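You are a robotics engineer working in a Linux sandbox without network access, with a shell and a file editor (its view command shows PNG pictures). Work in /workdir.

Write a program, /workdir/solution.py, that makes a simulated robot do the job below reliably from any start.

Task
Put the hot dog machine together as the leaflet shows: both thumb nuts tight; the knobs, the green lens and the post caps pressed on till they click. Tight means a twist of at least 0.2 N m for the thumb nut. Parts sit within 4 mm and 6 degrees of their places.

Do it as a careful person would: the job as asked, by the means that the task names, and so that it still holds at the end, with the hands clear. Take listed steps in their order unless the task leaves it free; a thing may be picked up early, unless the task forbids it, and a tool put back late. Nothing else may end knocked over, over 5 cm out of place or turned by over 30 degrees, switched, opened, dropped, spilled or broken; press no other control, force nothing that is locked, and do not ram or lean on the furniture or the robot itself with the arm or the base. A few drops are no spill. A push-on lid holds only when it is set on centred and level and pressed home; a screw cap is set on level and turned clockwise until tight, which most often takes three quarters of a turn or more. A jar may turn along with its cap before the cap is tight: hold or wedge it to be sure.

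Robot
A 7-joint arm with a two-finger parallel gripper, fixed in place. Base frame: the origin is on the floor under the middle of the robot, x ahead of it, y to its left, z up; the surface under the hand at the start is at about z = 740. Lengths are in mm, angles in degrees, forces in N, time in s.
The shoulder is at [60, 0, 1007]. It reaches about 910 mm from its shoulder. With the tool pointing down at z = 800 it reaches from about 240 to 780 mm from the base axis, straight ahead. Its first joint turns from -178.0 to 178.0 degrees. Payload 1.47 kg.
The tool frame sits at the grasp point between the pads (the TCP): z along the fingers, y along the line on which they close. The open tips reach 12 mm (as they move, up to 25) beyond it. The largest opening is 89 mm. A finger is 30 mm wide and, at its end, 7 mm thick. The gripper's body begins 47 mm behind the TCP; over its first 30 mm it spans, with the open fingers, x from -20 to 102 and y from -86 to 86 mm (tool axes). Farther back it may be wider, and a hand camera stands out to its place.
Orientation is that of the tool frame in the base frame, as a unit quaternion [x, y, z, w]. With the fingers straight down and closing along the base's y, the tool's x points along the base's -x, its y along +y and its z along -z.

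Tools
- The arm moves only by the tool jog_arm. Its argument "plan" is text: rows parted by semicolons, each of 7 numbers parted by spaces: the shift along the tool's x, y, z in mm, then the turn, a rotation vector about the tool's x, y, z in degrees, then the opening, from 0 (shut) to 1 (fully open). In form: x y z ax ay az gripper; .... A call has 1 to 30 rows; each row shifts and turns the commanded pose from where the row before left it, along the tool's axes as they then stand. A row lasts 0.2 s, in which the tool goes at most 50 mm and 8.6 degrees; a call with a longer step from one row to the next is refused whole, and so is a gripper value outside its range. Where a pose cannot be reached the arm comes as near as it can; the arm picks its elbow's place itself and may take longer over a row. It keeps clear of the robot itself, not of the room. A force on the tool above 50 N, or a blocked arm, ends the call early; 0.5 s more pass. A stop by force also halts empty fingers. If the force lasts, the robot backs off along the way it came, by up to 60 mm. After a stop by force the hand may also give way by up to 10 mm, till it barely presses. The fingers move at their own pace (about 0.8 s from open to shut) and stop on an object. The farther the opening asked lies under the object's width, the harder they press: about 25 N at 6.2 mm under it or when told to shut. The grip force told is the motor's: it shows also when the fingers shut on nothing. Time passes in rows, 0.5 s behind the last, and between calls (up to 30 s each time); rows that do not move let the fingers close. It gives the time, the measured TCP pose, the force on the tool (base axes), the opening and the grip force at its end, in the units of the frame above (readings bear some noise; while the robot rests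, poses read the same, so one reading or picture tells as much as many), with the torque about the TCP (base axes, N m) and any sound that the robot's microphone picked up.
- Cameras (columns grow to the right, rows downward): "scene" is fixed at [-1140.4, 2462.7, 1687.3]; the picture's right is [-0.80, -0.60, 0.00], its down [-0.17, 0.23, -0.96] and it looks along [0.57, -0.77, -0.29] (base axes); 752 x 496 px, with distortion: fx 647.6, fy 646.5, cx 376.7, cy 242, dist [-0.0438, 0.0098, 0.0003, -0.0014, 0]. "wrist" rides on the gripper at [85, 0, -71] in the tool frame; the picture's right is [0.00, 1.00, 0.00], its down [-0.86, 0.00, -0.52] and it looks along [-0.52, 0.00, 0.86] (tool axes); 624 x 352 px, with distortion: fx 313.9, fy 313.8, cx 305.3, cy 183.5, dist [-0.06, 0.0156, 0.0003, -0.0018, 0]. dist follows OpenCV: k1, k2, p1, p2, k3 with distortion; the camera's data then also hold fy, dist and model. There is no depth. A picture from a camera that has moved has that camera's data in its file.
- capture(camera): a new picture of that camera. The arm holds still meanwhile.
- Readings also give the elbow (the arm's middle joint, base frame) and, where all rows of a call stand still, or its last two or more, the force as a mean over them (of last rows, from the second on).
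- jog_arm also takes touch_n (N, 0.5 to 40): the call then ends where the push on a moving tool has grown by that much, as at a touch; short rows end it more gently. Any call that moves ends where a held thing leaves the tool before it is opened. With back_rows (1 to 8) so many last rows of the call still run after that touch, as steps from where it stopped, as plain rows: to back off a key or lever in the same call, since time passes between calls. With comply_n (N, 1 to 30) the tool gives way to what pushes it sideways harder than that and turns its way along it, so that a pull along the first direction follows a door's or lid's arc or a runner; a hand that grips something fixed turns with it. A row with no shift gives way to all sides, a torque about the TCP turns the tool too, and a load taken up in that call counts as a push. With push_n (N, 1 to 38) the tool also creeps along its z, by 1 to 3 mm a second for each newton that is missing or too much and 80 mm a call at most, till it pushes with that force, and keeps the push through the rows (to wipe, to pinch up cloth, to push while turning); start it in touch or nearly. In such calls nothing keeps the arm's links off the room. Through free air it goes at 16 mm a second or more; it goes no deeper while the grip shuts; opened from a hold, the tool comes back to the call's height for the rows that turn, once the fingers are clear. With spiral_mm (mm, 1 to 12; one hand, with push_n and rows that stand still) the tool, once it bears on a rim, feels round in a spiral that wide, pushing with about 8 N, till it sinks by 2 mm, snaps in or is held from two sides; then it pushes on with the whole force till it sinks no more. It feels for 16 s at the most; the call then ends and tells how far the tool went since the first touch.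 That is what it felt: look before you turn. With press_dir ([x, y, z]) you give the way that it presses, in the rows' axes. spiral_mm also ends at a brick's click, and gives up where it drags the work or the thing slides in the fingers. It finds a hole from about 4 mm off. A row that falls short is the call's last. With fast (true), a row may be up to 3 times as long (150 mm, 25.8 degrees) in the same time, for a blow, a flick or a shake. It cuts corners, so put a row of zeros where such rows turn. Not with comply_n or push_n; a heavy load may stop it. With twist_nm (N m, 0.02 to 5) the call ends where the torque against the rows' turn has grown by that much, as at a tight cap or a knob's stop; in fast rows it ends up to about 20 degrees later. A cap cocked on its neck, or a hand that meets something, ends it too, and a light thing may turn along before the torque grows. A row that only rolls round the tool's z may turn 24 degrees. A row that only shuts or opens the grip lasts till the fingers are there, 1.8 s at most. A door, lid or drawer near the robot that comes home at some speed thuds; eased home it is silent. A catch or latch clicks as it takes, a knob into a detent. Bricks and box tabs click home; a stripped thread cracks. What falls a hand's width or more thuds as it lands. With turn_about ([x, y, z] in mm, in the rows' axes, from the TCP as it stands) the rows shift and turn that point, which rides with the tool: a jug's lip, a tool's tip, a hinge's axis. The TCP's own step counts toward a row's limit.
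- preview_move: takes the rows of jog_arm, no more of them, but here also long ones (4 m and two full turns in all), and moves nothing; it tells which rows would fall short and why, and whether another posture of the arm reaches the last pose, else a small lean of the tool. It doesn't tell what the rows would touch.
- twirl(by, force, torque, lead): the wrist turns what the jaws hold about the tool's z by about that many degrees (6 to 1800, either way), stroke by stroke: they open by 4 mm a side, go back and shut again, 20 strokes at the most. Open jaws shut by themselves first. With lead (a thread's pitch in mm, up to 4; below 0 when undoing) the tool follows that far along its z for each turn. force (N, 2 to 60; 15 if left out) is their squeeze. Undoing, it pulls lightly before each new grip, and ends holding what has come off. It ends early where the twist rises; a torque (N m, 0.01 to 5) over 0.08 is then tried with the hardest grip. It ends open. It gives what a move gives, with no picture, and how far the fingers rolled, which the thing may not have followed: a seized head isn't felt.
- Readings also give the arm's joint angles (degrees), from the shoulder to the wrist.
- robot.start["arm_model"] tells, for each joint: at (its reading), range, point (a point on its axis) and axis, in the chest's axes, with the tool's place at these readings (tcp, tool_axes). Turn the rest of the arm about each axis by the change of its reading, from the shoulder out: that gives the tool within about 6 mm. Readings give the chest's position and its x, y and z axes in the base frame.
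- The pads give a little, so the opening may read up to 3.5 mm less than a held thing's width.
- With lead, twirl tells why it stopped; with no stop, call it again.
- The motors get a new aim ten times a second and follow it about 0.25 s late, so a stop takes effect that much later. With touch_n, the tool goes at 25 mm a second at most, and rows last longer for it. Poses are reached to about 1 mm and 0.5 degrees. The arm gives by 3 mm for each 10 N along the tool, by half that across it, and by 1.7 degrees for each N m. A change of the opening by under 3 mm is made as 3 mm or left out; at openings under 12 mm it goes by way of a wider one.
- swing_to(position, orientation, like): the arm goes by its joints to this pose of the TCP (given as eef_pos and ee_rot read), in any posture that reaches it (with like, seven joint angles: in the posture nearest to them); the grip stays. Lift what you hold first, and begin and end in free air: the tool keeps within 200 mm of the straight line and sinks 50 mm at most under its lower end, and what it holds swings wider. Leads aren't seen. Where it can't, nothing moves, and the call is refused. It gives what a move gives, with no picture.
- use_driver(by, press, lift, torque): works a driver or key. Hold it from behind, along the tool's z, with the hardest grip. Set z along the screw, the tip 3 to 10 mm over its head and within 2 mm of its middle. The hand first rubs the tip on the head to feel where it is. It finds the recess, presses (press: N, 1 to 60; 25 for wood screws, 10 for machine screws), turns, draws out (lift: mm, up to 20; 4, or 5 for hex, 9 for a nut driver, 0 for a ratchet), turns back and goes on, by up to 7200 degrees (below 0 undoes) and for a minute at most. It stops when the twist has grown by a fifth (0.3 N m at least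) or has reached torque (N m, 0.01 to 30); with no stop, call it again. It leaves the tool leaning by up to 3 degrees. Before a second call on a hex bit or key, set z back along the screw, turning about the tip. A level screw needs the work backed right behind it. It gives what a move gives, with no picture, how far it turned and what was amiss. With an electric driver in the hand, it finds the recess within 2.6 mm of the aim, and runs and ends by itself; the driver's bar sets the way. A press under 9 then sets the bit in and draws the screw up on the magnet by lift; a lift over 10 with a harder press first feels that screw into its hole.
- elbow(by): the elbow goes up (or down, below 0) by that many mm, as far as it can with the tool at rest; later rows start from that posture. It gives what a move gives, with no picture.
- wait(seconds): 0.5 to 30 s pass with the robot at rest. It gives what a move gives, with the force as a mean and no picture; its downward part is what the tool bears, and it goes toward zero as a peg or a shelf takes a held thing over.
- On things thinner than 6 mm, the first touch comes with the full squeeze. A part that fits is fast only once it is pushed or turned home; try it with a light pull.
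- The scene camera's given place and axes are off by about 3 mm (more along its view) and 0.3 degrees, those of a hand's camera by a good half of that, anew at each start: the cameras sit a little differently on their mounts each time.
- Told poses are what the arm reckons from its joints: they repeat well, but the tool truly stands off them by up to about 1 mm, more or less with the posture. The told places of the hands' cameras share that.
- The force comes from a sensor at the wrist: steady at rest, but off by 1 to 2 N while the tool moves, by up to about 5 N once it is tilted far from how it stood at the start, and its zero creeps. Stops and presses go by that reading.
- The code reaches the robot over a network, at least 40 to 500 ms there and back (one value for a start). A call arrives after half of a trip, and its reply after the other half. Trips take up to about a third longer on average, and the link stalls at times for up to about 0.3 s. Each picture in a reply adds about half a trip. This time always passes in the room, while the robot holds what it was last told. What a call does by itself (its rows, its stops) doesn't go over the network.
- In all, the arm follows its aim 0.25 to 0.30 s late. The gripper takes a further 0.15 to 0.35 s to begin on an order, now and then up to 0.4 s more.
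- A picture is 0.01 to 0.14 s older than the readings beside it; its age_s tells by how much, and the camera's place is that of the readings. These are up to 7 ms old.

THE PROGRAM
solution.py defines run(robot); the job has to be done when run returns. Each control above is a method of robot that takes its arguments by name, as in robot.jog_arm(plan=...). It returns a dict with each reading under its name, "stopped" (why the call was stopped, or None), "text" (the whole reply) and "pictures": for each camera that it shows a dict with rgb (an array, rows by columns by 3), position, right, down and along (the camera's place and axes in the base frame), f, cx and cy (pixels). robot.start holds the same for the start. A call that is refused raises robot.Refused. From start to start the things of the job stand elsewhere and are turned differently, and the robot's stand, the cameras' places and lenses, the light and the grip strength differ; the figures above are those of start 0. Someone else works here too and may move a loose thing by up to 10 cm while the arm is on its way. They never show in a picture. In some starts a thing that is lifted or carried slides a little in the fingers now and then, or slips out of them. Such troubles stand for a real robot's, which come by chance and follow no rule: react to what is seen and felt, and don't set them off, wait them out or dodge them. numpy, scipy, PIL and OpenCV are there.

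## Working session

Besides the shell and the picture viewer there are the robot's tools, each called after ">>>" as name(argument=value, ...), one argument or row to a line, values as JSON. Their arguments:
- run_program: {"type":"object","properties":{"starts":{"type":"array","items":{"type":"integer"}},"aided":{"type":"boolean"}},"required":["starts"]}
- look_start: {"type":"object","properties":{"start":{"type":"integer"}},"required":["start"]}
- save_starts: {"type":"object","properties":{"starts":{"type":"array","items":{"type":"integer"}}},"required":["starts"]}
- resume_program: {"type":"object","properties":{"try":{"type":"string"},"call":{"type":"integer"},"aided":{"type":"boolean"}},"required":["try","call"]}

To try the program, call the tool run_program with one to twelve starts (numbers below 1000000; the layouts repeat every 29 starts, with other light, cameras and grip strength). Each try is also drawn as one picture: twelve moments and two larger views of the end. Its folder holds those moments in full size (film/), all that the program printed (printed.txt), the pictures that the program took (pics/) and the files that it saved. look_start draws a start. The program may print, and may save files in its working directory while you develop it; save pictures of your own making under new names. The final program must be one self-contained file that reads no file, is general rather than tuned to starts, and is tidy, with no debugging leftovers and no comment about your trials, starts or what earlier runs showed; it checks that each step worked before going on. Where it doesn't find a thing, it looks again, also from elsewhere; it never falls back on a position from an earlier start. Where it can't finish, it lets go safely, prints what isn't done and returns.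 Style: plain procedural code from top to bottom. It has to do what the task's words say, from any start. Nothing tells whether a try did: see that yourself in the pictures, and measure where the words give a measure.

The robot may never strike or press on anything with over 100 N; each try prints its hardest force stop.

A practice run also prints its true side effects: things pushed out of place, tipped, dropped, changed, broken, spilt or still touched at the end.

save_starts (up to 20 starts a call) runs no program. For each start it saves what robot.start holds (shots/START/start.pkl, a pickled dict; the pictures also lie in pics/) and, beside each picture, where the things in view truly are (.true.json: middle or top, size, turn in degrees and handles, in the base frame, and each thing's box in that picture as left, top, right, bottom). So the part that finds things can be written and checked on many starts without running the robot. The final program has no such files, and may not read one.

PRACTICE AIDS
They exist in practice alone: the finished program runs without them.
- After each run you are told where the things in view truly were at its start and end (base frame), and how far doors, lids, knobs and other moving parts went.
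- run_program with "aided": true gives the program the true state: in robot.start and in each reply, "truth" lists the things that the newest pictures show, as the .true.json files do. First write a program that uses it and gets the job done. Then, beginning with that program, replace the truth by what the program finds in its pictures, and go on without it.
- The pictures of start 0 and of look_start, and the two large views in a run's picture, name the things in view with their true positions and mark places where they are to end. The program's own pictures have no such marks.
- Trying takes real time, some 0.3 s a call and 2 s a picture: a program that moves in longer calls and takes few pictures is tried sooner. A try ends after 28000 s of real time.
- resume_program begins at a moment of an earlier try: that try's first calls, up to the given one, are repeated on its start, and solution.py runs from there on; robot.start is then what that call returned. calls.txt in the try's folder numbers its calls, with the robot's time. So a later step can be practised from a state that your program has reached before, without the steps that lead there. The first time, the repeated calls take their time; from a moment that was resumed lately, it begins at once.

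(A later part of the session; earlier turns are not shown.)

```bash
cd /workdir && cat src/g_steps.py
```

```text
# ---------------------------------------------------------------- handling a part

# From how far back a long part is looked at before it is gripped.
HOVER = {'roller': 150, 'tray': 120, 'strip': 80, 'cover': 90, 'pane': 110}
# Other poses that a part could be mistaken for from afar, in its own frame.
LIKENESSES = {'strip': [shift(-11.6), shift(11.6)], 'cover': [shift(y=14) @ turn(z=180)],
              'roller': [shift(z=12), shift(z=-12), turn(y=4), turn(y=-4)]}
CLICKING = ('lens', 'knob', 'cap')


def look_above(pose, kind):
    """A picture with the open hand drawn back from a grip pose."""
    return look_from(pose @ shift(z=-HOVER.get(kind, 60)), FULL_OPENING if kind in HOVER else 50)


def refit(view, part, start):
    """A loose part's pose by a new picture, and how well it fits there."""
    if part.kind in STANDING_SPREAD and part.square:
        return fit([view], part, STANDING_SPREAD[part.kind], start=start)
    return fit([view], part, [3, 3, 0, 0, 0, 1.5], start=start, pivot=shift(*middle_of(part.kind, start)))


def confirm(view, part, far, likenesses=()):
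    """Sets a loose part's pose by a new picture; raises if it does not lie as it was thought to."""
    pose, quality = refit(view, part, part.pose)
    if quality < (0.5 if part.kind == 'post' and part.square else 0.3) or apart(pose, part.pose) > far or any(refit(view, part, pose @ other)[1] > quality + 0.08 for other in likenesses):
        raise Mishap('the %s is not where it was' % part.kind)
    part.pose = pose


def pick_up(plan):
    part = plan.part
    confirm(look_above(part.pose @ plan.pick, part.kind), part, 12, [] if part.examined else LIKENESSES.get(part.kind, []))
    goal = part.pose @ plan.pick
    if part.kind in STANDING_SPREAD and part.square:
        tip, upright = shift(z=tip_depth(plan.width)), frame(yaw=yaw_of(part.pose)) @ plan.pick
        goal = shift(*(goal @ tip)[:3, 3] - (upright @ tip)[:3, 3]) @ upright
    set_grip(plan.opening)
    travel(shift(z=34) @ goal)
    if feel_down(34, 6, 5):
        if tool_pose()[2, 3] > goal[2, 3] + 2.5:
            raise Mishap('the fingers met something beside the %s' % part.kind)
        move([shift(z=1) @ now.aim])
    if not obscured(now.aim, part):
        confirm(take_view(), part, 5)
    set_grip(0)
    if abs(now.reply['opening'] - plan.width) > 3.6:
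        set_grip(plan.opening)
        raise Mishap('the fingers missed the %s' % part.kind)
    offset = step_between(tool_pose(), part.pose @ plan.pick) * [1, 0, 1, 0, 1, 0]
    now.held, now.width, now.grasp = part, plan.width, step_pose(offset) @ np.linalg.inv(plan.hand)
    now.origin = part.pose @ plan.pick @ np.linalg.inv(plan.hand)
    move([shift(z=16) @ now.aim], 8)


def holding(pose):
    """The tool's pose that puts the held part at a pose."""
    return pose @ np.linalg.inv(now.grasp)


def height_above(place):
    return (tool_pose() @ now.grasp)[2, 3] - place[2, 3]


def still_held():
    return abs(now.reply['opening'] - now.width) < 3.6


def check_hold():
    if not still_held():
        raise Mishap('the %s slipped out of the fingers' % now.held.kind)


def let_go(pose):
    """Opens the fingers as far as there is room, leaving the part at a pose, and draws them off."""
    part = now.held
    part.pose, now.held = pose, None
    gaps = [gap for gap in (4, 3) if clearance(now.aim, hand_points(now.width + 2 * gap), [part]) > 1
            and distance_to(SHAPES[part.kind], moved(np.linalg.inv(now.grasp), hand_points(now.width + 2 * gap))).min() > 2]
    set_grip(now.width + 2 * max(gaps, default=2))
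    top, from_under = moved(pose, skin_of(part.kind))[:, 2].max(), now.aim @ shift(z=-25 * now.aim[2, 1] ** 2)
    move([from_under, shift(z=max(top + 20 - TABLE - over_table(from_under, now.width), 10)) @ from_under], 12)


def set_down(pose):
    travel(holding(shift(z=22) @ pose))
    check_hold()
    feel_down(30, 3, 3)
    let_go(pose)


def has_entered(kind, height):
    return height < (ENTRY[kind] + ENTERED.get(kind, 0)) / 2


def lower_into(place, kind):
    """Lowers the held part by touch, and feels round for the way in if it stops short."""
    for spiral in (3, 4, 6):
        feel_down(ENTRY[kind] + 22, 5, 2)
        check_hold()
        if height_above(place) > ENTERED.get(kind, 0) + 2.5:
            push_down(10, spiral_mm=spiral)
            check_hold()
        if has_entered(kind, height_above(place)) or (now.clicked and kind in CLICKING):
            return
        move([shift(z=12) @ now.aim, holding(shift(z=ENTRY[kind] + 16) @ place)], 8)
    raise Mishap('the %s did not go in' % kind)


def press_on(part):
    """Feels with the shut fingers whether the part sits as deep as it should, and presses it if it has to click or stands high."""
    x = moved(np.linalg.inv(part.pose), now.aim[:3, 3] + tip_depth(0) * now.aim[:3, 2])[0]
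    spot = {'cover': (45, 0, 23), 'strip': (24 * np.sign(x), 0, 28), 'lens': (0, 0, 14.3)}.get(part.kind, (0, 0, bounds(part.kind)[1][2]))
    axes = shift(*-now.aim[:3, 3]) @ now.aim
    press = shift(*moved(part.pose, np.array(spot))) @ axes @ shift(np.clip(200 * axes[2, 0], -13, 13), 0, -tip_depth(0))
    set_grip(0)
    for force in (30, 38) if part.kind in CLICKING else (None, 12):
        move([shift(z=ENTERED.get(part.kind, 0) + 9) @ press], 15)
        touched = feel_down(ENTERED.get(part.kind, 0) + 14, 4, 2)
        if touched and force:
            push_down(force)
        excess = tool_pose()[2, 3] - press[2, 3]
        move([shift(z=20) @ press], 15)
        if touched and abs(excess) < 2.6 and (now.clicked or part.kind not in CLICKING):
            return
    raise Mishap('the %s does not sit right' % part.kind)


def screw_tight(nut):
    """Spins the nut down its stud till the wrist has felt it take half again the twist that is asked."""
    side, turned = bearing(nut.pose[:3, 3]), 0

    def over_nut(height):
        return shift(*nut.pose[:3, 3] + [0, 0, height]) @ downward(side) @ shift(z=-tip_depth(26))

    travel(over_nut(32))
    set_grip(35)
    for _ in range(14):
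        move([over_nut(3 + max(ENTERED['nut'] - turned / 360, 0))], 10)
        now.reply = now.robot.twirl(by=720 if turned < 2000 else 240, force=20, torque=0.3, lead=1.0)
        now.aim, tight = tool_pose(), 'torque asked' in str(now.reply['stopped'])
        turned += float(now.reply['fingers rolled'])
        set_grip(35)
        unwind()
        if tight:
            move([over_nut(32)], 12)
            return
    raise Mishap('the nut did not get tight')


def view_post(post, tool):
    """Sees how a post in the machine leans, with the hand turned like the tool pose; gives the picture."""
    view = look_above(shift(*top_of(post) - tool[:3, 3]) @ tool, 'post')
    post.pose, _ = fit([view], post, [0.3, 0.3, 0, 2, 2, 0], near=top_of(post))
    return view


def top_of(post):
    return moved(post.pose, np.array([0, 0, 150]))


def groove_turn(post):
    """By how much the groove, a dark slot in the bright top of a post in the machine, is turned from where it was thought to be."""
    view = view_post(post, downward(bearing(post.pose[:3, 3])))
    slot = np.array([list(product((2.5, 4, 5.5), (-1, 0, 1), [150]))])
    return min((0, 90, 180, 270), key=lambda angle: sample(view.image, project(view, moved(post.pose @ turn(z=angle), slot))).mean())


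def find_groove(middle, sideways, heights, end):
    """Lets one corner of the pane into its post's groove by short trials; tells whether it went in."""
    def hold_pane(height):
        heights[end] = height
        slopes = np.degrees([heights[1] - heights[0], sideways[0] - sideways[1]]) / 296
        move([holding(middle @ shift(6 * end - 3, np.mean(sideways), np.mean(heights)) @ turn(0, *slopes))], 5)
        return np.array(now.reply['moment']) @ middle[:3, 1]

    for sideways[end] in (0, 0.8, -0.8, 1.6, -1.6, 2.4, -2.4, 0.4, -0.4, 1.2, -1.2, 3.2, -3.2):
        at_rest = hold_pane(3)
        if all(abs(hold_pane(height) - at_rest) < 0.08 for height in (0, -1.5, -3, -4.5, -6)):
            return True
        hold_pane(3)
    return False


def lower_pane(place, tops):
    """Feels for the posts' tops with the pane's edge, then lets it into the grooves, one corner after the other."""
    tops = sorted(tops, key=lambda top: -top @ place[:3, 0])
    middle = frame(*np.mean(tops, 0), np.degrees(np.arctan2(*(tops[0] - tops[1])[1::-1])))
    for _ in range(3):
        move([holding(middle @ shift(0, 4.5, 14))], 10)
        if feel_down(24, 6, 2):
            now.grasp = now.grasp @ step_pose(step_between(tool_pose() @ now.grasp, middle) * [0, 0, 1, 0, 1, 0])
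            move([shift(z=7) @ now.aim])
            sideways, heights = [0, 0], [3, 9]
            if all(find_groove(middle, sideways, heights, end) for end in (0, 1)):
                move([middle @ shift(-3) @ np.linalg.inv(middle) @ now.aim], 3)
                feel_down(ENTRY['pane'], 6, 4)
        check_hold()
        if height_above(place) < 8:
            return
        move([shift(z=20 - height_above(middle)) @ now.aim], 10)
    raise Mishap('the pane did not go into the grooves')


def sits_on(part, place):
    """Whether a small part is on its pin already; it may be fast there, and must not be pulled."""
    return part.kind in ROUND and tilt_of(part.pose) < 15 and apart(part.pose, place) < 5 and has_entered(part.kind, part.pose[2, 3] - place[2, 3])


def fit_part(plan):
    """Takes a part to its place, makes it fast and checks it there."""
    part, place = plan.part, plan.place
    posts = [thing for thing in now.things if thing.kind == 'post' and thing.done]
    if part.kind == 'pane':
        for post in posts:
            view_post(post, place @ plan.hand)
    if part.kind == 'cap':
        post = min(posts, key=lambda post: apart(post.pose, place))
        view_post(post, place @ plan.hand)
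        place = shift(*(top_of(post) - place[:3, 3]) * [1, 1, 0]) @ place
    if sits_on(part, place):
        part.pose = place
        travel(shift(z=40) @ place @ plan.hand)
    else:
        pick_up(plan)
        travel(holding(shift(z=ENTRY[part.kind] + 16) @ place))
        now.clicked = False
        if part.kind == 'pane':
            lower_pane(place, [top_of(post) for post in posts])
        else:
            lower_into(place, part.kind)
        let_go(place)
    if part.kind == 'nut':
        screw_tight(part)
    press_on(part)


def plan_sweep(cover):
    """For a cover that has keeled over on the table: where the shut fingers start to sweep it upright, and which way."""
    heights = moved(cover.pose, skin_of('cover'))[:, 2] - TABLE
    if cover.kind != 'cover' or not 25 < tilt_of(cover.pose) < 110 or heights.min() > 4:
        return None
    way = -cover.pose[:3, 2] * [1, 1, 0] / np.linalg.norm(cover.pose[:2, 2])
    start = shift(*middle_of('cover', cover.pose) - 45 * way)
    poses = [start @ downward(yaw_of(cover.pose) + side, pitch) @ shift(z=-tip_depth(0)) for side, pitch in product(range(0, 360, 90), (0, 15, 30))]
    best = best_pose([shift(z=heights.max() - 5 - over_table(pose, 0)) @ pose for pose in poses], cover, 0, (0,), 5)
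    return best and clearance(shift(*25 * way) @ cover.pose, skin_of('cover'), [cover]) > 0 and (best[1], way)


def sweep_upright(start, way):
    go_to(shift(z=40) @ start)
    set_grip(0)
    if not feel_down(40, 6, 5):
        follow([shift(*62 * way) @ now.aim], 4, touch_n=8)
    move([shift(z=40) @ now.aim], 15)


# ---------------------------------------------------------------- the job

def back_off():
    """After a mishap: finds out whether the part is still held, and draws the hand up."""
    stuck = 'out of reach' in now.reply['text']
    if now.held:
        set_grip(0)
        now.held.pose = tool_pose() @ now.grasp
        now.held = now.held if still_held() else None
    follow([drawn_in(shift(z=25) @ now.aim)], 10)
    if stuck and not now.held:
        straighten()


def put_back():
    """Sets the held part down where it came from, or on the free patch if that was no good place."""
    part = now.held
    put = None if part.square else best_put(part, np.linalg.inv(now.grasp), now.width, table_spots(part.kind, tilts_for(part)[0]), True)
    set_down(put[1] if put else now.origin)
    return True


def find_again():
    """Empties the hand and sees where the part that was being handled lies now."""
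    if now.held:
        put_back()
    part, now.target = now.target, None
    now.things = [thing for thing in now.things if thing is not part]
    if not look_for(part.kind, middle_of(part.kind, part.pose)) and loose(part.kind):
        look_for(part.kind, None)


def cheapest(plans):
    return min(filter(None, plans), key=lambda plan: plan.cost, default=None)


def do_step(kind, place):
    """Puts a part of the kind in its place, or else makes one easier to take; tells whether the place is filled."""
    if now.target:
        find_again()
    if not loose(kind) and not look_for(kind, None):
        raise Mishap('no %s was found' % kind)
    parts = [part for part in loose(kind) if part.examined] or loose(kind)
    if now.free_patch is None:
        now.free_patch = frame(*parts[0].pose[:2, 3], TABLE, yaw_of(parts[0].pose))
    ready = [part for part in parts if part.square or kind in ('tray', 'roller', 'post') or sits_on(part, place)]
    fitting = cheapest(plan_fitting(part, place) for part in ready)
    plan = fitting or cheapest(map(plan_setting_down, parts))
    part = now.target = plan.part if plan else parts[0]
    if fitting:
        fit_part(plan)
        if kind == 'post':
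            part.pose = plan.place @ turn(z=groove_turn(part))
        part.square, part.examined, now.target = True, True, None
        part.done = kind != 'post' or np.allclose(part.pose, place)
    elif sweep := plan_sweep(part):
        sweep_upright(*sweep)
    elif plan:
        pick_up(plan)
        set_down(plan.place)
    else:
        raise Mishap('there is no way to grip the %s' % kind)
    return part.done


def persist(tries, action, *arguments):
    """Repeats an action, each time a little differently, till it tells that it is done."""
    for attempt in range(tries):
        now.daring = min(attempt, 5)
        try:
            if action(*arguments):
                return True
        except Mishap as mishap:
            print('Trouble:', mishap)
            back_off()
    return False


def run(robot):
    now.robot, now.reply, now.grip, now.clicked, now.chance = robot, robot.start, FULL_OPENING, False, np.random.default_rng(0)
    now.aim, now.held, now.target, now.free_patch = tool_pose(), None, None, None
    steps = places()
    if persist(4, survey):
        while steps and persist(16, do_step, steps[0][0], now.machine.pose @ steps[0][1]):
            steps.pop(0)
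    if now.held and not persist(2, put_back):
        feel_down(400, 3, 5)
        set_grip(now.width + 6)
    follow([drawn_in(shift(z=1100 - now.aim[2, 3]) @ now.aim)])
    print('Not done: ' + ', '.join(kind for kind, _ in steps) if steps else 'The hot dog machine is put together.')
```

```bash
cd /workdir && cat src/c_fit.py src/d_find.py
```

```text
# ---------------------------------------------------------------- pictures

# The share of edges that can show at all, as some are black on black.
VISIBLE_EDGES = {'tray': 0.65, 'knob': 0.85}


def take_view():
    return make_view(now.robot.capture(camera='wrist')['pictures']['wrist'], now.reply['eef_pos'], now.reply['opening'])


def make_view(picture, position, opening):
    """The camera's axes are told more finely than the tool's, but its place is better reckoned from the tool's."""
    tool = shift(*position)
    tool[:3, :3] = Rotation.from_matrix(np.array([picture['right'], picture['down'], picture['along']]).T @ CAMERA[:3, :3].T).as_matrix()
    image = cv2.GaussianBlur(np.asarray(picture['rgb'], np.float32), (0, 0), 0.6)
    return SimpleNamespace(image=image, camera=tool @ CAMERA, tool=tool, opening=opening, focal=np.array([picture['f'], picture['fy']]),
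                           centre=np.array([picture['cx'], picture['cy']]), bend=picture['dist'])


def eye_of(view):
    return (view.camera @ now.mount)[:3, 3]


def project(view, points, mount=None):
    """Where points show in the picture; those behind the camera or far aside land outside it."""
    local = moved(np.linalg.inv(view.camera @ (now.mount if mount is None else mount)), points)
    depth = np.maximum(local[..., 2], 1e-3)
    x, y = np.clip(local[..., 0] / depth, -1.6, 1.6), np.clip(local[..., 1] / depth, -1.2, 1.2)
    k1, k2, p1, p2 = view.bend[:4]
    r2 = x * x + y * y
    scale = 1 + k1 * r2 + k2 * r2 * r2
    bent = np.stack([x * scale + 2 * p1 * x * y + p2 * (r2 + 2 * x * x), y * scale + 2 * p2 * x * y + p1 * (r2 + 2 * y * y)], -1)
    return bent * view.focal + view.centre


def sample(image, pixels, smooth=cv2.INTER_LINEAR):
    return cv2.remap(image, pixels.astype(np.float32), None, smooth, borderMode=cv2.BORDER_REPLICATE)


def in_sight(view, points, thing=None):
    """Which points are in the picture and hidden neither by the fingers nor by another thing."""
    pixels, eye = project(view, points), eye_of(view)
    seen = (pixels > 3).all(1) & (pixels < np.array(view.image.shape[1::-1]) - 4).all(1)
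    screens = [(hand_shape(view.opening)[4:], view.tool, 1.5)]
    screens += [(SHAPES[other.kind], other.pose, -0.15) for other in now.things if other is not thing and other.kind not in ('stand', 'pane', 'rack')]
    for shape, pose, swell in screens:
        back = np.linalg.inv(pose)
        seen[seen] = ~hidden(shape, moved(back, points[seen]), moved(back, eye), swell)
    return seen


def match_edges(view, points, along, window):
    """The nearest clear edge in the picture across each point: its pixel, its normal and how clear it is."""
    pixels = project(view, points)
    tangent = project(view, points + 0.5 * along) - pixels
    normal = tangent[:, ::-1] * [-1, 1] / (np.linalg.norm(tangent, axis=1, keepdims=True) + 1e-9)
    offsets = np.arange(-window - 1, window + 1.01, 0.25)
    profile = sample(view.image, pixels[:, None] + offsets[:, None] * normal[:, None], cv2.INTER_CUBIC)
    slope, offsets = profile[:, 4:] - profile[:, :-4], offsets[2:-2]
    total, count = slope.copy(), np.ones(len(points))
    for k in (-2, -1, 1, 2):
        same = (np.linalg.norm(np.roll(points, k, 0) - points, axis=1) < 3.3 * abs(k)) & ((np.roll(along, k, 0) * along).sum(1) > 0.8)
        total += np.roll(slope, k, 0) * same[:, None, None]
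        count += same
    strength = np.linalg.norm(total, axis=2) / count[:, None]
    left, middle, right = strength[:, :-2], strength[:, 1:-1], strength[:, 2:]
    peaks = np.where((middle >= left) & (middle > right), middle, 0)
    best = np.arange(len(points)), (np.sqrt(peaks) * np.exp(-(offsets[1:-1] / window) ** 2)).argmax(1)
    fine = np.clip(0.5 * (left - right)[best] / ((left - 2 * middle + right)[best] - 1e-9), -0.5, 0.5)
    return pixels + normal * (offsets[1:-1][best[1]] + 0.25 * fine)[:, None], normal, np.clip(peaks[best] / 20, 0, 1)


def fit(views, thing, spread, windows=(7, 5, 3, 2, 1.5), start=None, pivot=None, near=None, mount_spread=np.zeros(6)):
    """The pose at which the thing's edges lie on those in the pictures, and the share of them that do.

    spread tells how far it may be shifted and turned in its own axes or those of the pivot, and mount_spread
    the same for the camera on its mount. With near, only the edges round that point count.
    """
    start = thing.pose if start is None else start
    pivot = start if pivot is None else pivot
    spread, riding = np.r_[spread, mount_spread], np.linalg.inv(pivot) @ start
    free, change, mount = np.flatnonzero(spread), np.zeros(12), now.mount
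    for window in windows:
        pose, pairs = pivot @ step_pose(change[:6]) @ riding, []
        for view in views:
            points, along = edge_points(SHAPES[thing.kind], moved(np.linalg.inv(pose), eye_of(view)))
            seen = in_sight(view, moved(pose, points), thing)
            if seen.sum() > 5:
                pixels, normal, weight = match_edges(view, moved(pose, points[seen]), along[seen] @ pose[:3, :3].T, window)
                focus = np.ones(seen.sum()) if near is None else np.exp(-(np.linalg.norm(moved(pose, points[seen]) - near, axis=1) / 130) ** 2)
                pairs.append((view, points[seen], pixels, normal, weight, focus))
        if not pairs:
            return start, 0.0

        def misses(values):
            tried, tried_mount = pivot @ step_pose(values[:6]) @ riding, mount @ step_pose(values[6:])
            return np.concatenate([((project(view, moved(tried, points), tried_mount) - pixels) * normal).sum(1)
                                   for view, points, pixels, normal, _, _ in pairs])

        weight, focus = (np.concatenate([pair[i] for pair in pairs]) for i in (4, 5))
        for _ in range(3):
            miss = misses(change)
            slopes = np.array([(misses(change + 1e-3 * np.eye(12)[i]) - miss) / 1e-3 for i in free])
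            trust = weight * focus / (1 + (4 * miss / window) ** 2)
            change[free] -= np.linalg.solve(slopes * trust @ slopes.T + np.diag(spread[free] ** -2.0),
                                            slopes @ (trust * miss) + change[free] / spread[free] ** 2)
        now.mount = mount @ step_pose(change[6:])
    on_edge = (np.abs(misses(change)) < 0.8) & (weight > 0.25)
    return pivot @ step_pose(change[:6]) @ riding, (on_edge * focus).sum() / max(focus.sum(), 15) / VISIBLE_EDGES.get(thing.kind, 1)


# ---------------------------------------------------------------- finding things

def patch(x0, x1, y0, y1):
    return np.stack(np.meshgrid(np.arange(x0, x1 + 0.1, 2), np.arange(y0, y1 + 0.1, 2)), -1).reshape(-1, 2)


def fourfold(points):
    return np.vstack([points * signs for signs in product((-1, 1), repeat=2)])


def ring(inner, outer):
    points = patch(-outer, outer, -outer, outer)
    return points[np.abs(np.hypot(*points.T) - (inner + outer) / 2) <= (outer - inner) / 2]


def bar(colour, height, length, width):
    """The look of a long thing: its colour on it, also at its ends, and not beside it on either side."""
    x, y = length / 2, width / 2
    return [(colour, height, fourfold(patch(0, x - 3, 0, y - 3))), (colour, height, fourfold(patch(x - 40, x - 3, 0, y - 3))),
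            ('not ' + colour, height, patch(-x, x, y + 6, y + 10)), ('not ' + colour, height, patch(-x, x, -y - 10, -y - 6))]


# How each kind looks from above: the turns to try, and colours that are there (or not) at a height and at points of it.
LOOKS = {
    'machine': (360, [('red', 85, fourfold(patch(146, 162, 0, 86))), ('red', 54, patch(-120, 120, -154, -110)),
                      ('not red', 54, fourfold(patch(0, 90, 0, 50))), ('not red', 54, patch(-160, 160, -190, -176))]),
    'leaflet': (360, [('steel', 8, patch(-200, 200, 6, 14)), ('table', 0, patch(-200, 200, -20, -8)),
                      ('red', 24, patch(120, 190, 8, 14)), ('table', 0, patch(222, 236, 0, 30))]),
    'holder': (180, bar('wood', 8, 410, 36) + [('not wood', 8, fourfold(patch(212, 240, 0, 14)))]),
    'rack': (180, [('wood', 16, patch(-76, -68, -118, 118)), ('wood', 16, patch(68, 76, -118, 118)),
                   ('not wood', 16, fourfold(patch(88, 100, 0, 118)))]),
    'tray': (180, bar('dark', 12, 242, 162) + [('steel', 26, patch(-30, 30, -2, 2))]),
    'cover': (180, bar('dark', 20, 190, 42)[:2] + [('not dark', 20, fourfold(patch(0, 94, 26, 30))), ('not dark', 20, fourfold(patch(102, 108, 0, 14)))]),
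    'roller': (180, bar('steel', 12, 215, 24) + [('not steel', 12, fourfold(patch(114, 140, 10, 14)))]),
    'strip': (180, bar('white', 28, 176, 12) + [('not white', 28, fourfold(patch(96, 116, 0, 4)))]),
    'knob': (1, [('dark', 16, ring(12, 16)), ('steel', 20, ring(0, 6)), ('not dark', 8, ring(26, 30))]),
    'nut': (1, [('brass', 12, ring(6, 10)), ('not brass', 8, ring(20, 24))]),
    'cap': (1, [('red', 12, ring(0, 10)), ('not red', 8, ring(20, 24)), ('not red', 8, ring(26, 40))]),
    'lens': (1, [('green', 12, ring(0, 6)), ('not green', 8, ring(16, 20))]),
}
# How a part may rest in the outline that was found for it.
RESTS = {'cover': [shift(y=-7), turn(z=180) @ shift(y=-7)], 'roller': [shift(x, 0, 12) for x in (0, -7, 7)]}
STANDING_SPREAD = {'post': [3, 3, 0, 1, 1, 0], 'pane': [3, 3, 0, 3, 0, 1]}
HOLDER_SLOTS = {'post': [frame(-187, 0, 8), frame(187, 0, 8, 180)], 'pane': [frame(z=8)]}
ALIKE = [('tray', 'cover', 'knob'), ('strip', 'roller', 'post', 'pane'), ('machine', 'cap')]
MOUNT_SPREAD = [2, 2, 3, 0.2, 0.2, 0.2]


def outlines(view, shape, pose):
    """For each solid of a shape, how high it reaches and its outline in the picture."""
    clouds = [moved(pose, skin_points([solid], 12)) for solid in shape]
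    return [(cloud[:, 2].max(), cv2.convexHull(project(view, cloud).astype(np.int32))) for cloud in clouds]


def known_in(view, sought):
    """For each pixel, how high the known thing reaches that it shows, and whether that has the colour of the kind that is sought."""
    alike = next((kinds for kinds in ALIKE if sought in kinds), (sought,)) + ('leaflet',)
    solids = [(top, outline, thing.kind) for thing in now.things[1:] for top, outline in outlines(view, SHAPES[thing.kind], thing.pose)]
    solids += [(2000, outline, 'finger') for _, outline in outlines(view, hand_shape(view.opening)[4:], view.tool)]
    tops, same = np.zeros((2,) + view.image.shape[:2], np.float32)
    for top, outline, kind in sorted(solids, key=lambda solid: solid[0]):
        cv2.fillConvexPoly(tops, outline, top)
        if kind in alike or kind != 'pane':
            cv2.fillConvexPoly(same, outline, kind in alike)
    return np.where(cv2.dilate(tops, np.ones((7, 7))) == 2000, 2000, tops), cv2.dilate(same, np.ones((7, 7)))


def colours_of(view):
    """For each colour, how much each pixel has it, judged against the table's own colour."""
    red, green, blue = np.log((view.image + 4) / (now.table_colour + 4)).transpose(2, 0, 1).astype(np.float32)
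    light, warm, cool = (red + green + blue) / 3, red - green, blue - green

    def ramp(values, none, full):
        return np.clip((values - none) / (full - none), 0, 1)

    grey = ramp(cool, 0.04, 0.1) * ramp(warm, 0.2, 0.1)
    return {'red': ramp(warm, 0.2, 0.4) * ramp(cool, -0.3, -0.15), 'green': ramp(warm, -0.2, -0.4),
            'brass': ramp(cool, -0.4, -0.6) * ramp(warm, 0.5, 0.35), 'wood': ramp(warm, 0.07, 0.14) * ramp(warm, 0.45, 0.3) * ramp(cool, -0.04, -0.12),
            'dark': ramp(light + 0.3 * (1 - grey), -0.15, -0.45) * ramp(warm, 0.3, 0.15), 'steel': grey * ramp(light, -0.75, -0.45),
            'pale': grey * ramp(light, -0.3, 0.2), 'white': grey * ramp(light, 0.2, 0.45), 'table': ramp(np.hypot(warm, cool), 0.13, 0.08)}


def clues(view, sought):
    """The picture's colours, with that of a sought part dimmed where a known thing explains it, and the known things' heights."""
    colours, (tops, same) = colours_of(view), known_in(view, sought)
    if sought in ROUGH_LOOKS:
        colours[colour_of(sought)] *= 1 - 0.8 * same
    return colours, tops


def chart(views, middle, half, cell, sought=None):
    """A square of the table round the middle, on which the pictures' colours are laid out at any height."""
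    steps = np.arange(-half, half + 1, cell)
    grid = np.stack(np.meshgrid(middle[0] + steps, middle[1] + steps, [TABLE]), -1)[:, :, 0]
    return SimpleNamespace(views=views, grid=grid, cell=cell, clues=[clues(view, sought) for view in views], layers={})


def layer(area, colour, height):
    """How much each cell has a colour in the mean of the pictures that show it; for its lack, one picture is proof enough."""
    if (colour, height) not in area.layers:
        name, shares, seen = colour.split()[-1], [], []
        for view, (colours, tops) in zip(area.views, area.clues):
            pixels = project(view, area.grid + [0, 0, height]).astype(np.float32)
            shares.append(sample(colours[name], pixels))
            seen.append(cv2.remap(tops, pixels, None, cv2.INTER_NEAREST, borderValue=2000) < TABLE + height + 12)
        shares, seen = np.array(shares), np.array(seen)
        area.layers[name, height] = (shares * seen).sum(0) / np.maximum(seen.sum(0), 1, dtype=np.float32)
        area.layers['not ' + name, height] = np.where(seen.any(0), ((1 - shares) * seen).max(0), np.float32(0.7))
    return area.layers[colour, height]


def candidates(area, look, heights=(0,), possible=1.0):
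    """The poses at which the colours match a look, each with its score, from the best one down."""
    turns, terms = look
    reach = max(np.abs(points).max() for _, _, points in terms)
    best, best_yaw, best_height = np.zeros((3,) + area.grid.shape[:2])
    possible = possible * (np.abs(np.linalg.norm(area.grid[..., :2] - SHOULDER[:2], axis=2) - 560) < 400)
    for yaw in np.arange(0, turns, np.degrees(1.5 * area.cell / reach)):
        scores = [possible] * len(heights)
        for colour, height, points in terms:
            cells = np.round(points @ turn(z=yaw)[:2, :2].T / area.cell).astype(int)
            low = np.minimum(cells.min(0), 0)
            kernel = np.zeros(np.maximum(cells.max(0), 0)[::-1] - low[::-1] + 1, np.float32)
            np.add.at(kernel, tuple((cells - low).T[::-1]), 1 / len(cells))
            scores = [score * cv2.filter2D(layer(area, colour, height + raised), -1, kernel, anchor=(-low).tolist(), borderType=cv2.BORDER_CONSTANT)
                      for score, raised in zip(scores, heights)]
        for score, raised in zip(scores, heights):
            best_yaw[score > best], best_height[score > best] = yaw, raised
            best = np.maximum(best, score)
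    while best.max() > 0.03:
        at = np.unravel_index(best.argmax(), best.shape)
        pose = frame(*area.grid[at] + [0, 0, best_height[at]], best_yaw[at])
        yield best[at], pose
        best[(np.abs(moved(np.linalg.inv(pose), area.grid)[..., :2]) < np.abs(terms[0][2]).max(0) + [14, 7]).all(2)] = 0


def new_thing(kind, pose, square=True):
    """A thing is square when it rests upright and level on the table or in its holder."""
    return SimpleNamespace(kind=kind, pose=pose, square=square, examined=False, done=False)


def flat_spread(kind, far=4.0):
    """How far a thing that rests on something level may be off."""
    return [far, far, 0, 0, 0, 0 if kind in ROUND else far / 2]


def overlaps(thing, depth=0.0):
    core = [(axis, np.minimum(low + 5, (low + high) / 2), np.maximum(high - 5, (low + high) / 2)) for axis, low, high in SHAPES[thing.kind]]
    return clearance(thing.pose, skin_points(core, 8), ('rack', 'holder', *HOLDER_SLOTS) if thing.kind == 'holder' else ('rack', 'holder')) < -depth


def find(area, kind, wanted, heights=(0,)):
    """Adds up to so many new upright things of the kind to the known ones, by their colours and then by their edges."""
    options, found, rests = [], [], RESTS.get(kind, [np.eye(4)])
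    on_table = cv2.blur(layer(area, 'table', 0), (200 // area.cell,) * 2) > 0.08
    for height in heights:
        free = (pose for pose in candidates(area, LOOKS[kind], [height], on_table) if not overlaps(new_thing(kind, pose[1] @ rests[0])))
        for (score, pose), rest in product(islice(free, wanted + 4), rests):
            thing = new_thing(kind, pose @ rest)
            if score > 0.06:
                thing.pose, quality = fit(area.views, thing, flat_spread(kind))
                options.append((score * quality ** 3, quality, thing))
    for merit, quality, thing in sorted(options, key=lambda option: -option[0]):
        if len(found) < wanted and quality > 0.3 and merit > 0.015 and not overlaps(thing):
            found.append(thing)
            now.things.append(thing)
    return found


# ---------------------------------------------------------------- parts that may lie in any way

def blob(colour, inner, outer):
    """The look of a small thing: its colour on it, and not on any side of it."""
    around = ring(outer + 9, outer + 13)
    return 1, [(colour, 0, ring(inner, outer))] + [('not ' + colour, 0, around[around @ way > 0.7 * outer + 7]) for way in fourfold(np.array([[0.7, 0.7]]))]


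def streak(colour, length, width):
    return 180, bar(colour, 0, length, width) + [('not ' + colour, 0, fourfold(patch(length / 2 + 8, length / 2 + 14, 0, width / 2)))]


# How each kind looks round its middle, however it lies.
ROUGH_LOOKS = {
    'tray': (180, [('dark', 0, fourfold(patch(0, 118, 10, 78))), ('steel', 13, patch(-34, 34, -2, 2)), ('not steel', 13, fourfold(patch(0, 60, 14, 30)))]),
    'strip': streak('pale', 176, 16),
    'roller': (180, bar('steel', 0, 215, 24) + [('not steel', 0, fourfold(patch(114, 140, 10, 14)))]),
    'cover': streak('dark', 190, 38),
    'nut': blob('brass', 0, 8),
    'lens': blob('green', 0, 4),
    'knob': blob('dark', 11, 15),
    'post': streak('steel', 150, 18),
    'cap': blob('red', 0, 8),
}
# The turns about its middle that take an upright part to the ways in which it can lie.
ON_SIDE = [turn(z=yaw) @ turn(y=90) for yaw in range(0, 360, 45)]
LIES = {kind: [turn(), turn(x=180)] + ON_SIDE for kind in ROUND} | {
    'tray': [turn()],
    'strip': [shift(x) @ turn(x=roll) for x in (0, -11, 11) for roll in (0, 90, -90)],
    'roller': [shift(x) for x in (0, -6, 6)],
    'cover': [side @ turn(x=roll) for side in (turn(), turn(z=180)) for roll in (0, -45, 90, 180)],
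    'post': [shift(x) @ side for x in (0, -8, 8) for side in ON_SIDE[::4]],
}


def colour_of(kind):
    return ROUGH_LOOKS[kind][1][0][0]


def coloured(views, part):
    """How much of what the pictures would show of the part has its colour."""
    shares = []
    for view in views:
        points = skin_of(part.kind)
        points = moved(part.pose, points[~hidden(SHAPES[part.kind], points, moved(np.linalg.inv(part.pose), eye_of(view)))])
        pixels = project(view, points + 0.15 * (middle_of(part.kind, part.pose) - points) * (part.kind in ROUND))[in_sight(view, points, part)]
        shares += list(sample(clues(view, part.kind)[0][colour_of(part.kind)], pixels[None])[0]) if len(pixels) else []
    return np.mean(shares) if shares else 0.0


def settle(views, kind, middle, windows=(9, 6, 4, 3, 2, 1.5)):
    """The way of lying round a middle that best fits the pictures: how well it does, and the part."""
    options, centre = [], shift(*-np.mean(bounds(kind), 0))
    yaw, slope = (15, 15) if kind in ROUND else (3, 5)
    for lie in LIES[kind]:
        pose = middle @ lie @ centre
        levels = [resting(kind, pose, height) for height in (TABLE, TABLE + 12)[:1 + (kind == 'roller')]]
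        for level in levels:
            if abs(level[2, 3] - pose[2, 3]) < 25:
                part = new_thing(kind, level, square=tilt_of(level) < 1)
                part.pose, quality = fit(views, part, [5, 5, 0, 0, 0, yaw], windows, pivot=shift(*middle_of(kind, level)))
                options.append((quality + 0.05, part))
        for tip in (0,) if middle[2, 3] < TABLE + 25 else (0, -2 * slope, 2 * slope):
            part = new_thing(kind, middle @ turn(y=tip) @ lie @ centre, square=False)
            part.pose, quality = fit(views, part, [5, 5, 6, 15 * (kind != 'roller'), slope, yaw], windows, pivot=middle)
            if all(np.abs(moved(part.pose - level, skin_of(kind))[:, 2]).max() > 4.5 for level in levels):
                options.append((quality, part))
    for quality, part in sorted(options, key=lambda option: -option[0]):
        if not overlaps(part, 4) and moved(part.pose, skin_of(kind))[:, 2].min() > TABLE - 4:
            return quality * min(coloured(views, part) / 0.3, 1), part
    return 0.0, None


def sift(area, kind, spot):
    """Yields the likeliest places of a part that is not among the known ones; the nearer the spot, the likelier."""
    forward, doubtful = turn(z=now.ahead)[:2, 0], []
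    likely = area.grid[..., :2] @ forward > (now.outline @ forward).min() - 25
    if spot is not None:
        likely = likely / (1 + ((area.grid[..., :2] - spot[:2]) ** 2).sum(2) / 350 ** 2)
    for heights in ([12], range(20, 150, 10)):
        found = candidates(area, ROUGH_LOOKS[kind], heights, likely)
        for score, middle in islice((option for option in found if clearance(option[1], np.eye(3)[[2]] * 3, ('rack', 'holder')) > -4.5), 4):
            quality, part = settle(area.views, kind, middle, (7, 4, 2.5, 1.5))
            if quality > 0.65:
                yield frame(*middle_of(kind, part.pose), yaw_of(middle))
            elif quality > 0.33:
                doubtful.append((score ** 0.5 * quality ** 2, frame(*middle_of(kind, part.pose), yaw_of(middle))))
    yield from (middle for _, middle in sorted(doubtful, key=lambda option: -option[0]))
```

```bash
cd /workdir && cat src/e_plan.py src/f_survey.py
```

```text
# ---------------------------------------------------------------- grips

# Where a part is gripped: its width there, the middle of the grip in the part's frame, and how the hand is turned in that frame.
ACROSS, BACK_ACROSS, LENGTHWISE, BY_FACES = (0, 0, 0), (0, 0, 180), (0, 0, 90), (90, 0, 0)
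SITES = {
    'tray': [(12, (0, 0, 16), ACROSS)],
    'strip': [(12, (x, 0, 21), ACROSS) for x in (24, -24)],
    'roller': [(24, (x, 0, 0), ACROSS) for x in (0, 25, -25)],
    'cover': [(42, (0, 7, 18), way) for way in (ACROSS, BACK_ACROSS)],
    'nut': [(25.4, (0, 0, 9.2), ACROSS)],
    'lens': [(16, (0, 0, 5.4), ACROSS)],
    'knob': [(33.6, (0, 0, 7.2), ACROSS)],
    'post': [(18, (0, 0, 130), way) for way in (ACROSS, BACK_ACROSS)],
    'pane': [(4, (0, 0, 92), ACROSS)],
    'cap': [(25, (0, 0, 7.2), ACROSS)],
}
# More sites, which only serve to bring a part into the open or to set it upright.
SPARE_SITES = {
    'strip': [(12, (x, 0, 19), ACROSS) for x in (56, -56)] + [(24.4, (x, 0, 22), LENGTHWISE) for x in (18, -18, 54, -54)]
             + [(28, (x, 0, 14), BY_FACES) for x in (18, -18, 54, -54)],
    'roller': [(24, (x, 0, 0), ACROSS) for x in (50, -50)],
    'cover': [(42, (x, 7, 18), way) for x in (55, -55) for way in (ACROSS, BACK_ACROSS)]
             + [(23, (x, -2.7, 11.5), BY_FACES) for x in (0, 55, -55)] + [(22.5, (x, -2.7, 9), ACROSS) for x in (0, 55, -55)],
    'nut': [(14.4, (0, 0, 7.2), BY_FACES)],
    'lens': [(14, (0, 0, 7), BY_FACES)],
    'knob': [(20, (0, 0, 10), BY_FACES)],
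    'cap': [(16.2, (0, 0, 8.1), BY_FACES)],
}
LYING_POST_SITES = [(18, (0, 0, z), ACROSS) for z in (90, 110)]
# How high above its seat a part first meets the machine, and how high it stands once it has found its way in.
ENTRY = {'tray': 26, 'strip': 10, 'roller': 12, 'cover': 36, 'nut': 13, 'lens': 9, 'knob': 12, 'post': 22, 'pane': 124, 'cap': 11}
ENTERED = {'cover': 4.5, 'nut': 6, 'knob': 4, 'lens': 4, 'cap': 2.5}
PAD = np.stack(np.meshgrid(np.arange(-12.5, 13), [1], np.arange(-30, -2)), -1).reshape(-1, 3)


def same_turns(part):
    """The turns that leave a part as it was; which way the groove of a lying post faces is not known."""
    step = 15 if part.kind in ROUND else {'cover': 360, 'post': 360 if part.square else 90}.get(part.kind, 180)
    return [turn(z=angle) @ turn(x=roll) for angle in range(0, 360, step) for roll in ((0, -10, 10, -20, 20) if part.kind == 'roller' else (0,))]


@lru_cache(None)
def grips_at(kind, site, pitch):
    """The grips on a site at one pitch: their cost, the tool's pose in the part's frame, and the gaps that leave the part free."""
    (width, spot, way), grips = site, []
    pads = [PAD * [1, s * (width / 2 - 0.35), 1] + [0, 0, tip_depth(width)] for s in (-1, 1)]
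    for bite, aside in product((8, 6.7, 5.4, 3.6, 2, 0.5), (0, 9, -9)):
        hand = shift(*spot) @ turn(*way) @ downward(0, pitch) @ shift(aside, 0, bite - tip_depth(width))
        area = min((distance_to(SHAPES[kind], moved(hand, pad)) < 0).sum() for pad in pads)
        gaps = [gap for gap in (8, 5, 3.5, 2.2) if area > 9 and distance_to(SHAPES[kind], moved(hand, hand_points(width + 2 * gap))).min() > 0.5]
        if gaps:
            grips.append((70 / area ** 0.5 + 0.7 * (8 - bite) + abs(aside) / 4 + abs(spot[0]) / 5, hand, gaps))
    return grips


def obscured(tool, part):
    """Whether another thing stands between the camera and what is between the fingers."""
    ends = np.array([(tool @ CAMERA)[:3, 3], (tool @ shift(z=20))[:3, 3]])
    for thing in now.things:
        local = moved(np.linalg.inv(thing.pose), ends)
        near = (local.max(0) > bounds(thing.kind)[0]).all() and (local.min(0) < bounds(thing.kind)[1]).all()
        if near and thing is not part and thing.kind not in ('rack', 'holder') and hidden(SHAPES[thing.kind], local[1:], local[0])[0]:
            return True
    return False


def best_pose(poses, part, width, gaps, floor, load=np.zeros((0, 3))):
    """Of the poses, the handiest for the hand opened round the part: its cost, the pose and the opening."""
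    ranked = [((wrist_roll(pose) / 130) ** 2 + lean_of(pose) / 4 + 5 * obscured(pose, part) + now.chance.uniform(0, now.daring), pose)
              for pose in poses if lean_of(pose) < 62 and in_reach(pose, 4) and over_table(pose, width) > floor]
    best = None
    for (cost, pose), gap in product(sorted(ranked, key=lambda option: option[0]), gaps):
        cost += 10 / (gap + 0.5) - 10 / (max(gaps) + 0.5)
        if not best or cost + 1 < best[0]:
            room = clearance(pose, np.vstack([hand_points(width + 2 * gap), load]), [part])
            if room > 0.3 and (not best or cost + 9 / (1 + room) < best[0]):
                best = cost + 9 / (1 + room), pose, width + 2 * gap
    return best


def best_put(part, hand, width, targets, on_table):
    """The handiest of the targets for a part in this grip: its cost and the part's pose."""
    rise = shift(z=ENTERED.get(part.kind, 0) + 1.5)
    load = moved(np.linalg.inv(hand), skin_of(part.kind) if on_table else np.zeros((0, 3)))
    put = best_pose([rise @ target @ hand for target in targets], part, width, (1.5,), -3, load)
    return put and (put[0], np.linalg.inv(rise) @ put[1] @ np.linalg.inv(hand))


def plan_grip(part, targets, on_table):
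    """The handiest grip that suits both the part where it lies and one of the targets."""
    picks, options, best = [part.pose @ same for same in same_turns(part)], [], None
    sites = LYING_POST_SITES if part.kind == 'post' and not part.square else SITES[part.kind] + SPARE_SITES.get(part.kind, []) * on_table
    for site, pitch in product(sites, np.arange(-180, 180, 7.5)):
        hand = turn(*site[2]) @ downward(0, pitch)
        leans = [min(lean_of(pose @ hand) for pose in poses) for poses in (picks, targets)]
        if leans[0] < 54 and leans[1] < (61 if on_table or tilt_of(part.pose) > 45 else 31):
            options += [(cost + sum(leans) / 4, cost, site[0], hand, gaps) for cost, hand, gaps in grips_at(part.kind, site, pitch)]
    for least, cost, width, hand, gaps in sorted(options, key=lambda option: option[0]):
        if best and least + 5 > best.cost:
            break
        pick = best_pose([pose @ hand for pose in picks], part, width, gaps, 1.2)
        put = pick and best_put(part, hand, width, targets, on_table)
        if put and (not best or cost + pick[0] + put[0] < best.cost):
            best = SimpleNamespace(cost=cost + pick[0] + put[0], part=part, width=width, opening=pick[2], hand=hand,
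                                   pick=np.linalg.inv(part.pose) @ pick[1], place=put[1])
    return best


def plan_fitting(part, place):
    return plan_grip(part, [place @ same for same in same_turns(part)], False)


def table_spots(kind, tilts):
    """Poses for a part on the patch of table that the tray has left free."""
    return [resting(kind, now.free_patch @ frame(x, 0, 0, angle) @ (turn(x=tilt) if kind in ('strip', 'cover') else turn(y=tilt)))
            for x, angle, tilt in product((0, -50, 50), range(0, 360, 30), tilts)]


def tilts_for(part):
    """The tilts to set a part down with, the best first: it falls upright from the small ones, and the others are a step toward that."""
    if part.kind == 'post' or (part.kind in ROUND and tilt_of(part.pose) > 115):
        return [(90, -90), (100, -100), (180,)][:2 + (part.kind != 'post')]
    more = {'strip': [(12, -12), (90, -90)], 'cover': [(37,), (90,), (121,), (-45,), (180,)], 'roller': [], 'tray': []}
    return [(0,)] + more.get(part.kind, [(12, -12), (24, -24), (90, -90)])


def plan_setting_down(part):
    """A plan that brings the part into the open, and nearer to upright."""
    return next(filter(None, (plan_grip(part, table_spots(part.kind, tilts), True) for tilts in tilts_for(part))), None)


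def places():
    """Where the parts belong in the machine's frame, in the order of the leaflet."""
    return ([('tray', frame(z=50))]
            + [('strip', frame(s * 135.3, 0, 75, 90)) for s in (-1, 1)]
            + [('roller', frame(0, y, 95)) for y in range(-72, 73, 36)]
            + [('cover', frame(s * 150.6, 0, 85, s * 90)) for s in (-1, 1)]
            + [('nut', frame(s * 150.6, 0, 108)) for s in (-1, 1)]
            + [('lens', frame(0, -138, 54))]
            + [('knob', frame(s * 60, -138, 57)) for s in (-1, 1)]
            + [('post', frame(s * 148, -113, 55, 90 + s * 90)) for s in (-1, 1)]
            + [('pane', frame(0, -113, 81))]
            + [('cap', frame(s * 148, -113, 196.4)) for s in (-1, 1)])


# ---------------------------------------------------------------- looking round

def camera_pose(spot, side, pitch):
    return shift(*spot) @ downward(side, pitch) @ shift(*-CAMERA[:3, 3])


def look_from(pose, opening=FULL_OPENING):
    """A picture from the pose, or from as much higher as leaves the hand room."""
    while clearance(drawn_in(pose), hand_points(opening)) < 10:
        pose = shift(z=10) @ pose
    go_to(drawn_in(pose))
    if now.grip != opening:
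        set_grip(opening)
    return take_view()


def varied(amount):
    """Nothing at first; after mishaps, a growing share of the amount, either way."""
    return now.chance.uniform(-amount, amount) * now.daring / 5


def look_at(spot, distance):
    """Pictures of a spot from above and from two sides."""
    views = []
    for side, pitch in ((100, 0), (0, 22), (-100, 0)):
        side += bearing(spot) + varied(40)
        views.append(look_from(camera_pose(spot - distance * (downward(side, pitch) @ turn(y=-22))[:3, 2], side, pitch)))
    return views


def look_round(angles, radius, pitch):
    """Pictures from high above, on an arc round the shoulder."""
    if now.aim[2, 3] < 1100:
        straighten()
    set_grip(FULL_OPENING)
    views = []
    for angle in np.add(angles, varied(13)):
        pose = camera_pose(moved(frame(*SHOULDER[:2], 1230, angle), np.array([radius - abs(varied(160)), 0, 0])), angle, pitch)
        if not swing(pose):
            travel(pose)
        views.append(take_view())
    return views


def look_over_table():
    return look_round(now.ahead + np.array([42, 0, -42]), 470, 16) + look_round(now.ahead + np.arange(-65, 66, 26), 620, 28)


def table_chart(views, sought=None):
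    return chart(views, moved(frame(*SHOULDER, now.ahead), np.array([400, 0, 0])), 900, 4, sought)


def look_over_machine():
    """Pictures of the machine from several sides and heights."""
    machine, views = now.machine.pose, []
    for side, pitch, out in ((90, 14, 50), (0, 8, 100), (-90, 14, 50)):
        spot = moved(frame(*machine[:2, 3], 1100, now.ahead + side), np.array([out, 0, 0]))
        views.append(look_from(camera_pose(spot, now.ahead + side, pitch)))
    along = yaw_of(machine)
    for x, y, side, pitch in ((-150, -60, along + 180, 0), (-150, -20, now.ahead, 14), (150, -20, now.ahead, 14), (190, -60, along, 14)):
        pose = camera_pose(moved(machine, np.array([x, y, 250.0])), side, pitch)
        if in_reach(pose, 4) and clearance(pose, hand_points(FULL_OPENING)) > 10:
            views.append(look_from(pose))
    return views


def find_machine():
    views = []
    for angles in ((-30, 30), (75, -75), (-120, 120)):
        views += look_round(angles, 450, 16)
        now.table_colour = np.median([view.image[:100] for view in views], (0, 1, 2))
        for score, pose in islice(candidates(chart(views, SHOULDER, 750, 6), LOOKS['machine']), 1):
            if score > 0.2:
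                now.machine = new_thing('machine', pose)
                now.things.append(now.machine)
                now.machine.pose, _ = fit(views, now.machine, flat_spread('machine', 8), (9, 7, 5, 3, 2))
                now.ahead = bearing(pose[:3, 3]) + (yaw_of(now.machine.pose) - bearing(pose[:3, 3])) % 180 - 90
                return
    raise Mishap('the machine was not found')


def find_standing(kind, least, views=None):
    """Looks for the posts or the pane in their holder and in the machine: in the given pictures, or else from near by."""
    poses = [thing.pose @ slot for thing in now.things if thing.kind == 'holder' for slot in HOLDER_SLOTS[kind]]
    for pose in poses + [now.machine.pose @ place for other, place in places() if other == kind and not views]:
        if missing(kind) and all(other.kind != kind or apart(other.pose, pose) > 20 for other in now.things):
            thing, top = new_thing(kind, pose), moved(pose, bounds(kind)[1] * [0, 0, 1])
            now.things.append(thing)
            thing.pose, quality = fit(views or look_at(top, 200), thing, STANDING_SPREAD[kind], near=None if views else top)
            thing.examined = not views
            if quality < least:
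                now.things.pop()


def missing(kind):
    return sum(other == kind for other, _ in places()) - sum(thing.kind == kind for thing in now.things)


def find_holder(area):
    """Finds the holder of the posts and the pane, and forgets where it stood before."""
    if find(area, 'holder', 1):
        now.things = [thing for thing in now.things[:-1] if thing.kind != 'holder'] + now.things[-1:]


def survey():
    """Finds the machine, the camera's true place on its mount, and all that stands on the table."""
    now.things, now.mount = [new_thing('stand', frame(*SHOULDER[:2], TABLE))], np.eye(4)
    find_machine()
    views = look_over_table()
    now.machine.pose, _ = fit(views, now.machine, flat_spread('machine'), mount_spread=MOUNT_SPREAD)
    spots = moved(frame(*now.machine.pose[:3, 3], now.ahead), np.array(list(product(range(-60, 380, 20), range(-500, 500, 20), [0]))))
    shown = [(view, spots[in_sight(view, spots)]) for view in views]
    now.table_colour = np.median(np.vstack([sample(view.image, project(view, seen)[None])[0] for view, seen in shown if len(seen)]), 0)
    area = table_chart(views)
    for kind, least in (('leaflet', 0.12), ('rack', 0.03)):
        free = (new_thing(kind, pose) for score, pose in candidates(area, LOOKS[kind]) if score > least)
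        now.things += islice((thing for thing in free if not overlaps(thing)), 1)
    find_holder(area)
    for kind in HOLDER_SLOTS:
        find_standing(kind, 0.15, views)
    for kind in ('tray', 'roller', 'strip', 'cover') + ROUND:
        find(table_chart(views, kind), kind, missing(kind), (0, 12) if kind == 'roller' else (0,))
    now.outline = cv2.convexHull(np.vstack([moved(thing.pose, skin_of(thing.kind))[:, :2] for thing in now.things[1:]]).astype(np.float32))
    now.machine.pose, quality = fit(views + look_over_machine(), now.machine, flat_spread('machine'), (5, 4, 3, 2, 1.5, 1.5),
                                    mount_spread=MOUNT_SPREAD)
    if quality < 0.5:
        raise Mishap('the machine was not seen clearly')
    return True


def examine(kind, middle):
    """Sees from near by how a part lies round a middle, and adds it to the known ones if it is there."""
    size = np.linalg.norm(np.subtract(*bounds(kind)))
    quality, part = settle(look_at(middle[:3, 3], 160 + size / 2), kind, middle)
    if quality < 0.6 - 0.035 * now.daring:
        return False
    part.examined = True
    now.things.append(part)
    return True


def look_for(kind, spot):
    """Looks for a missing part round the spot where it was last known, or else all over the table; tells whether it was found."""
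    area = table_chart(look_over_table(), kind) if spot is None else chart(look_at(np.r_[spot[:2], TABLE + 30], 380), spot, 300, 3, kind)
    lacking = missing(kind)
    if kind in HOLDER_SLOTS:
        find_holder(area)
        find_standing(kind, 0.5)
    return missing(kind) < lacking or kind in LIES and any(examine(kind, middle) for middle in islice(sift(area, kind, spot), 4))


def loose(kind):
    return [thing for thing in now.things if thing.kind == kind and not thing.done]
```

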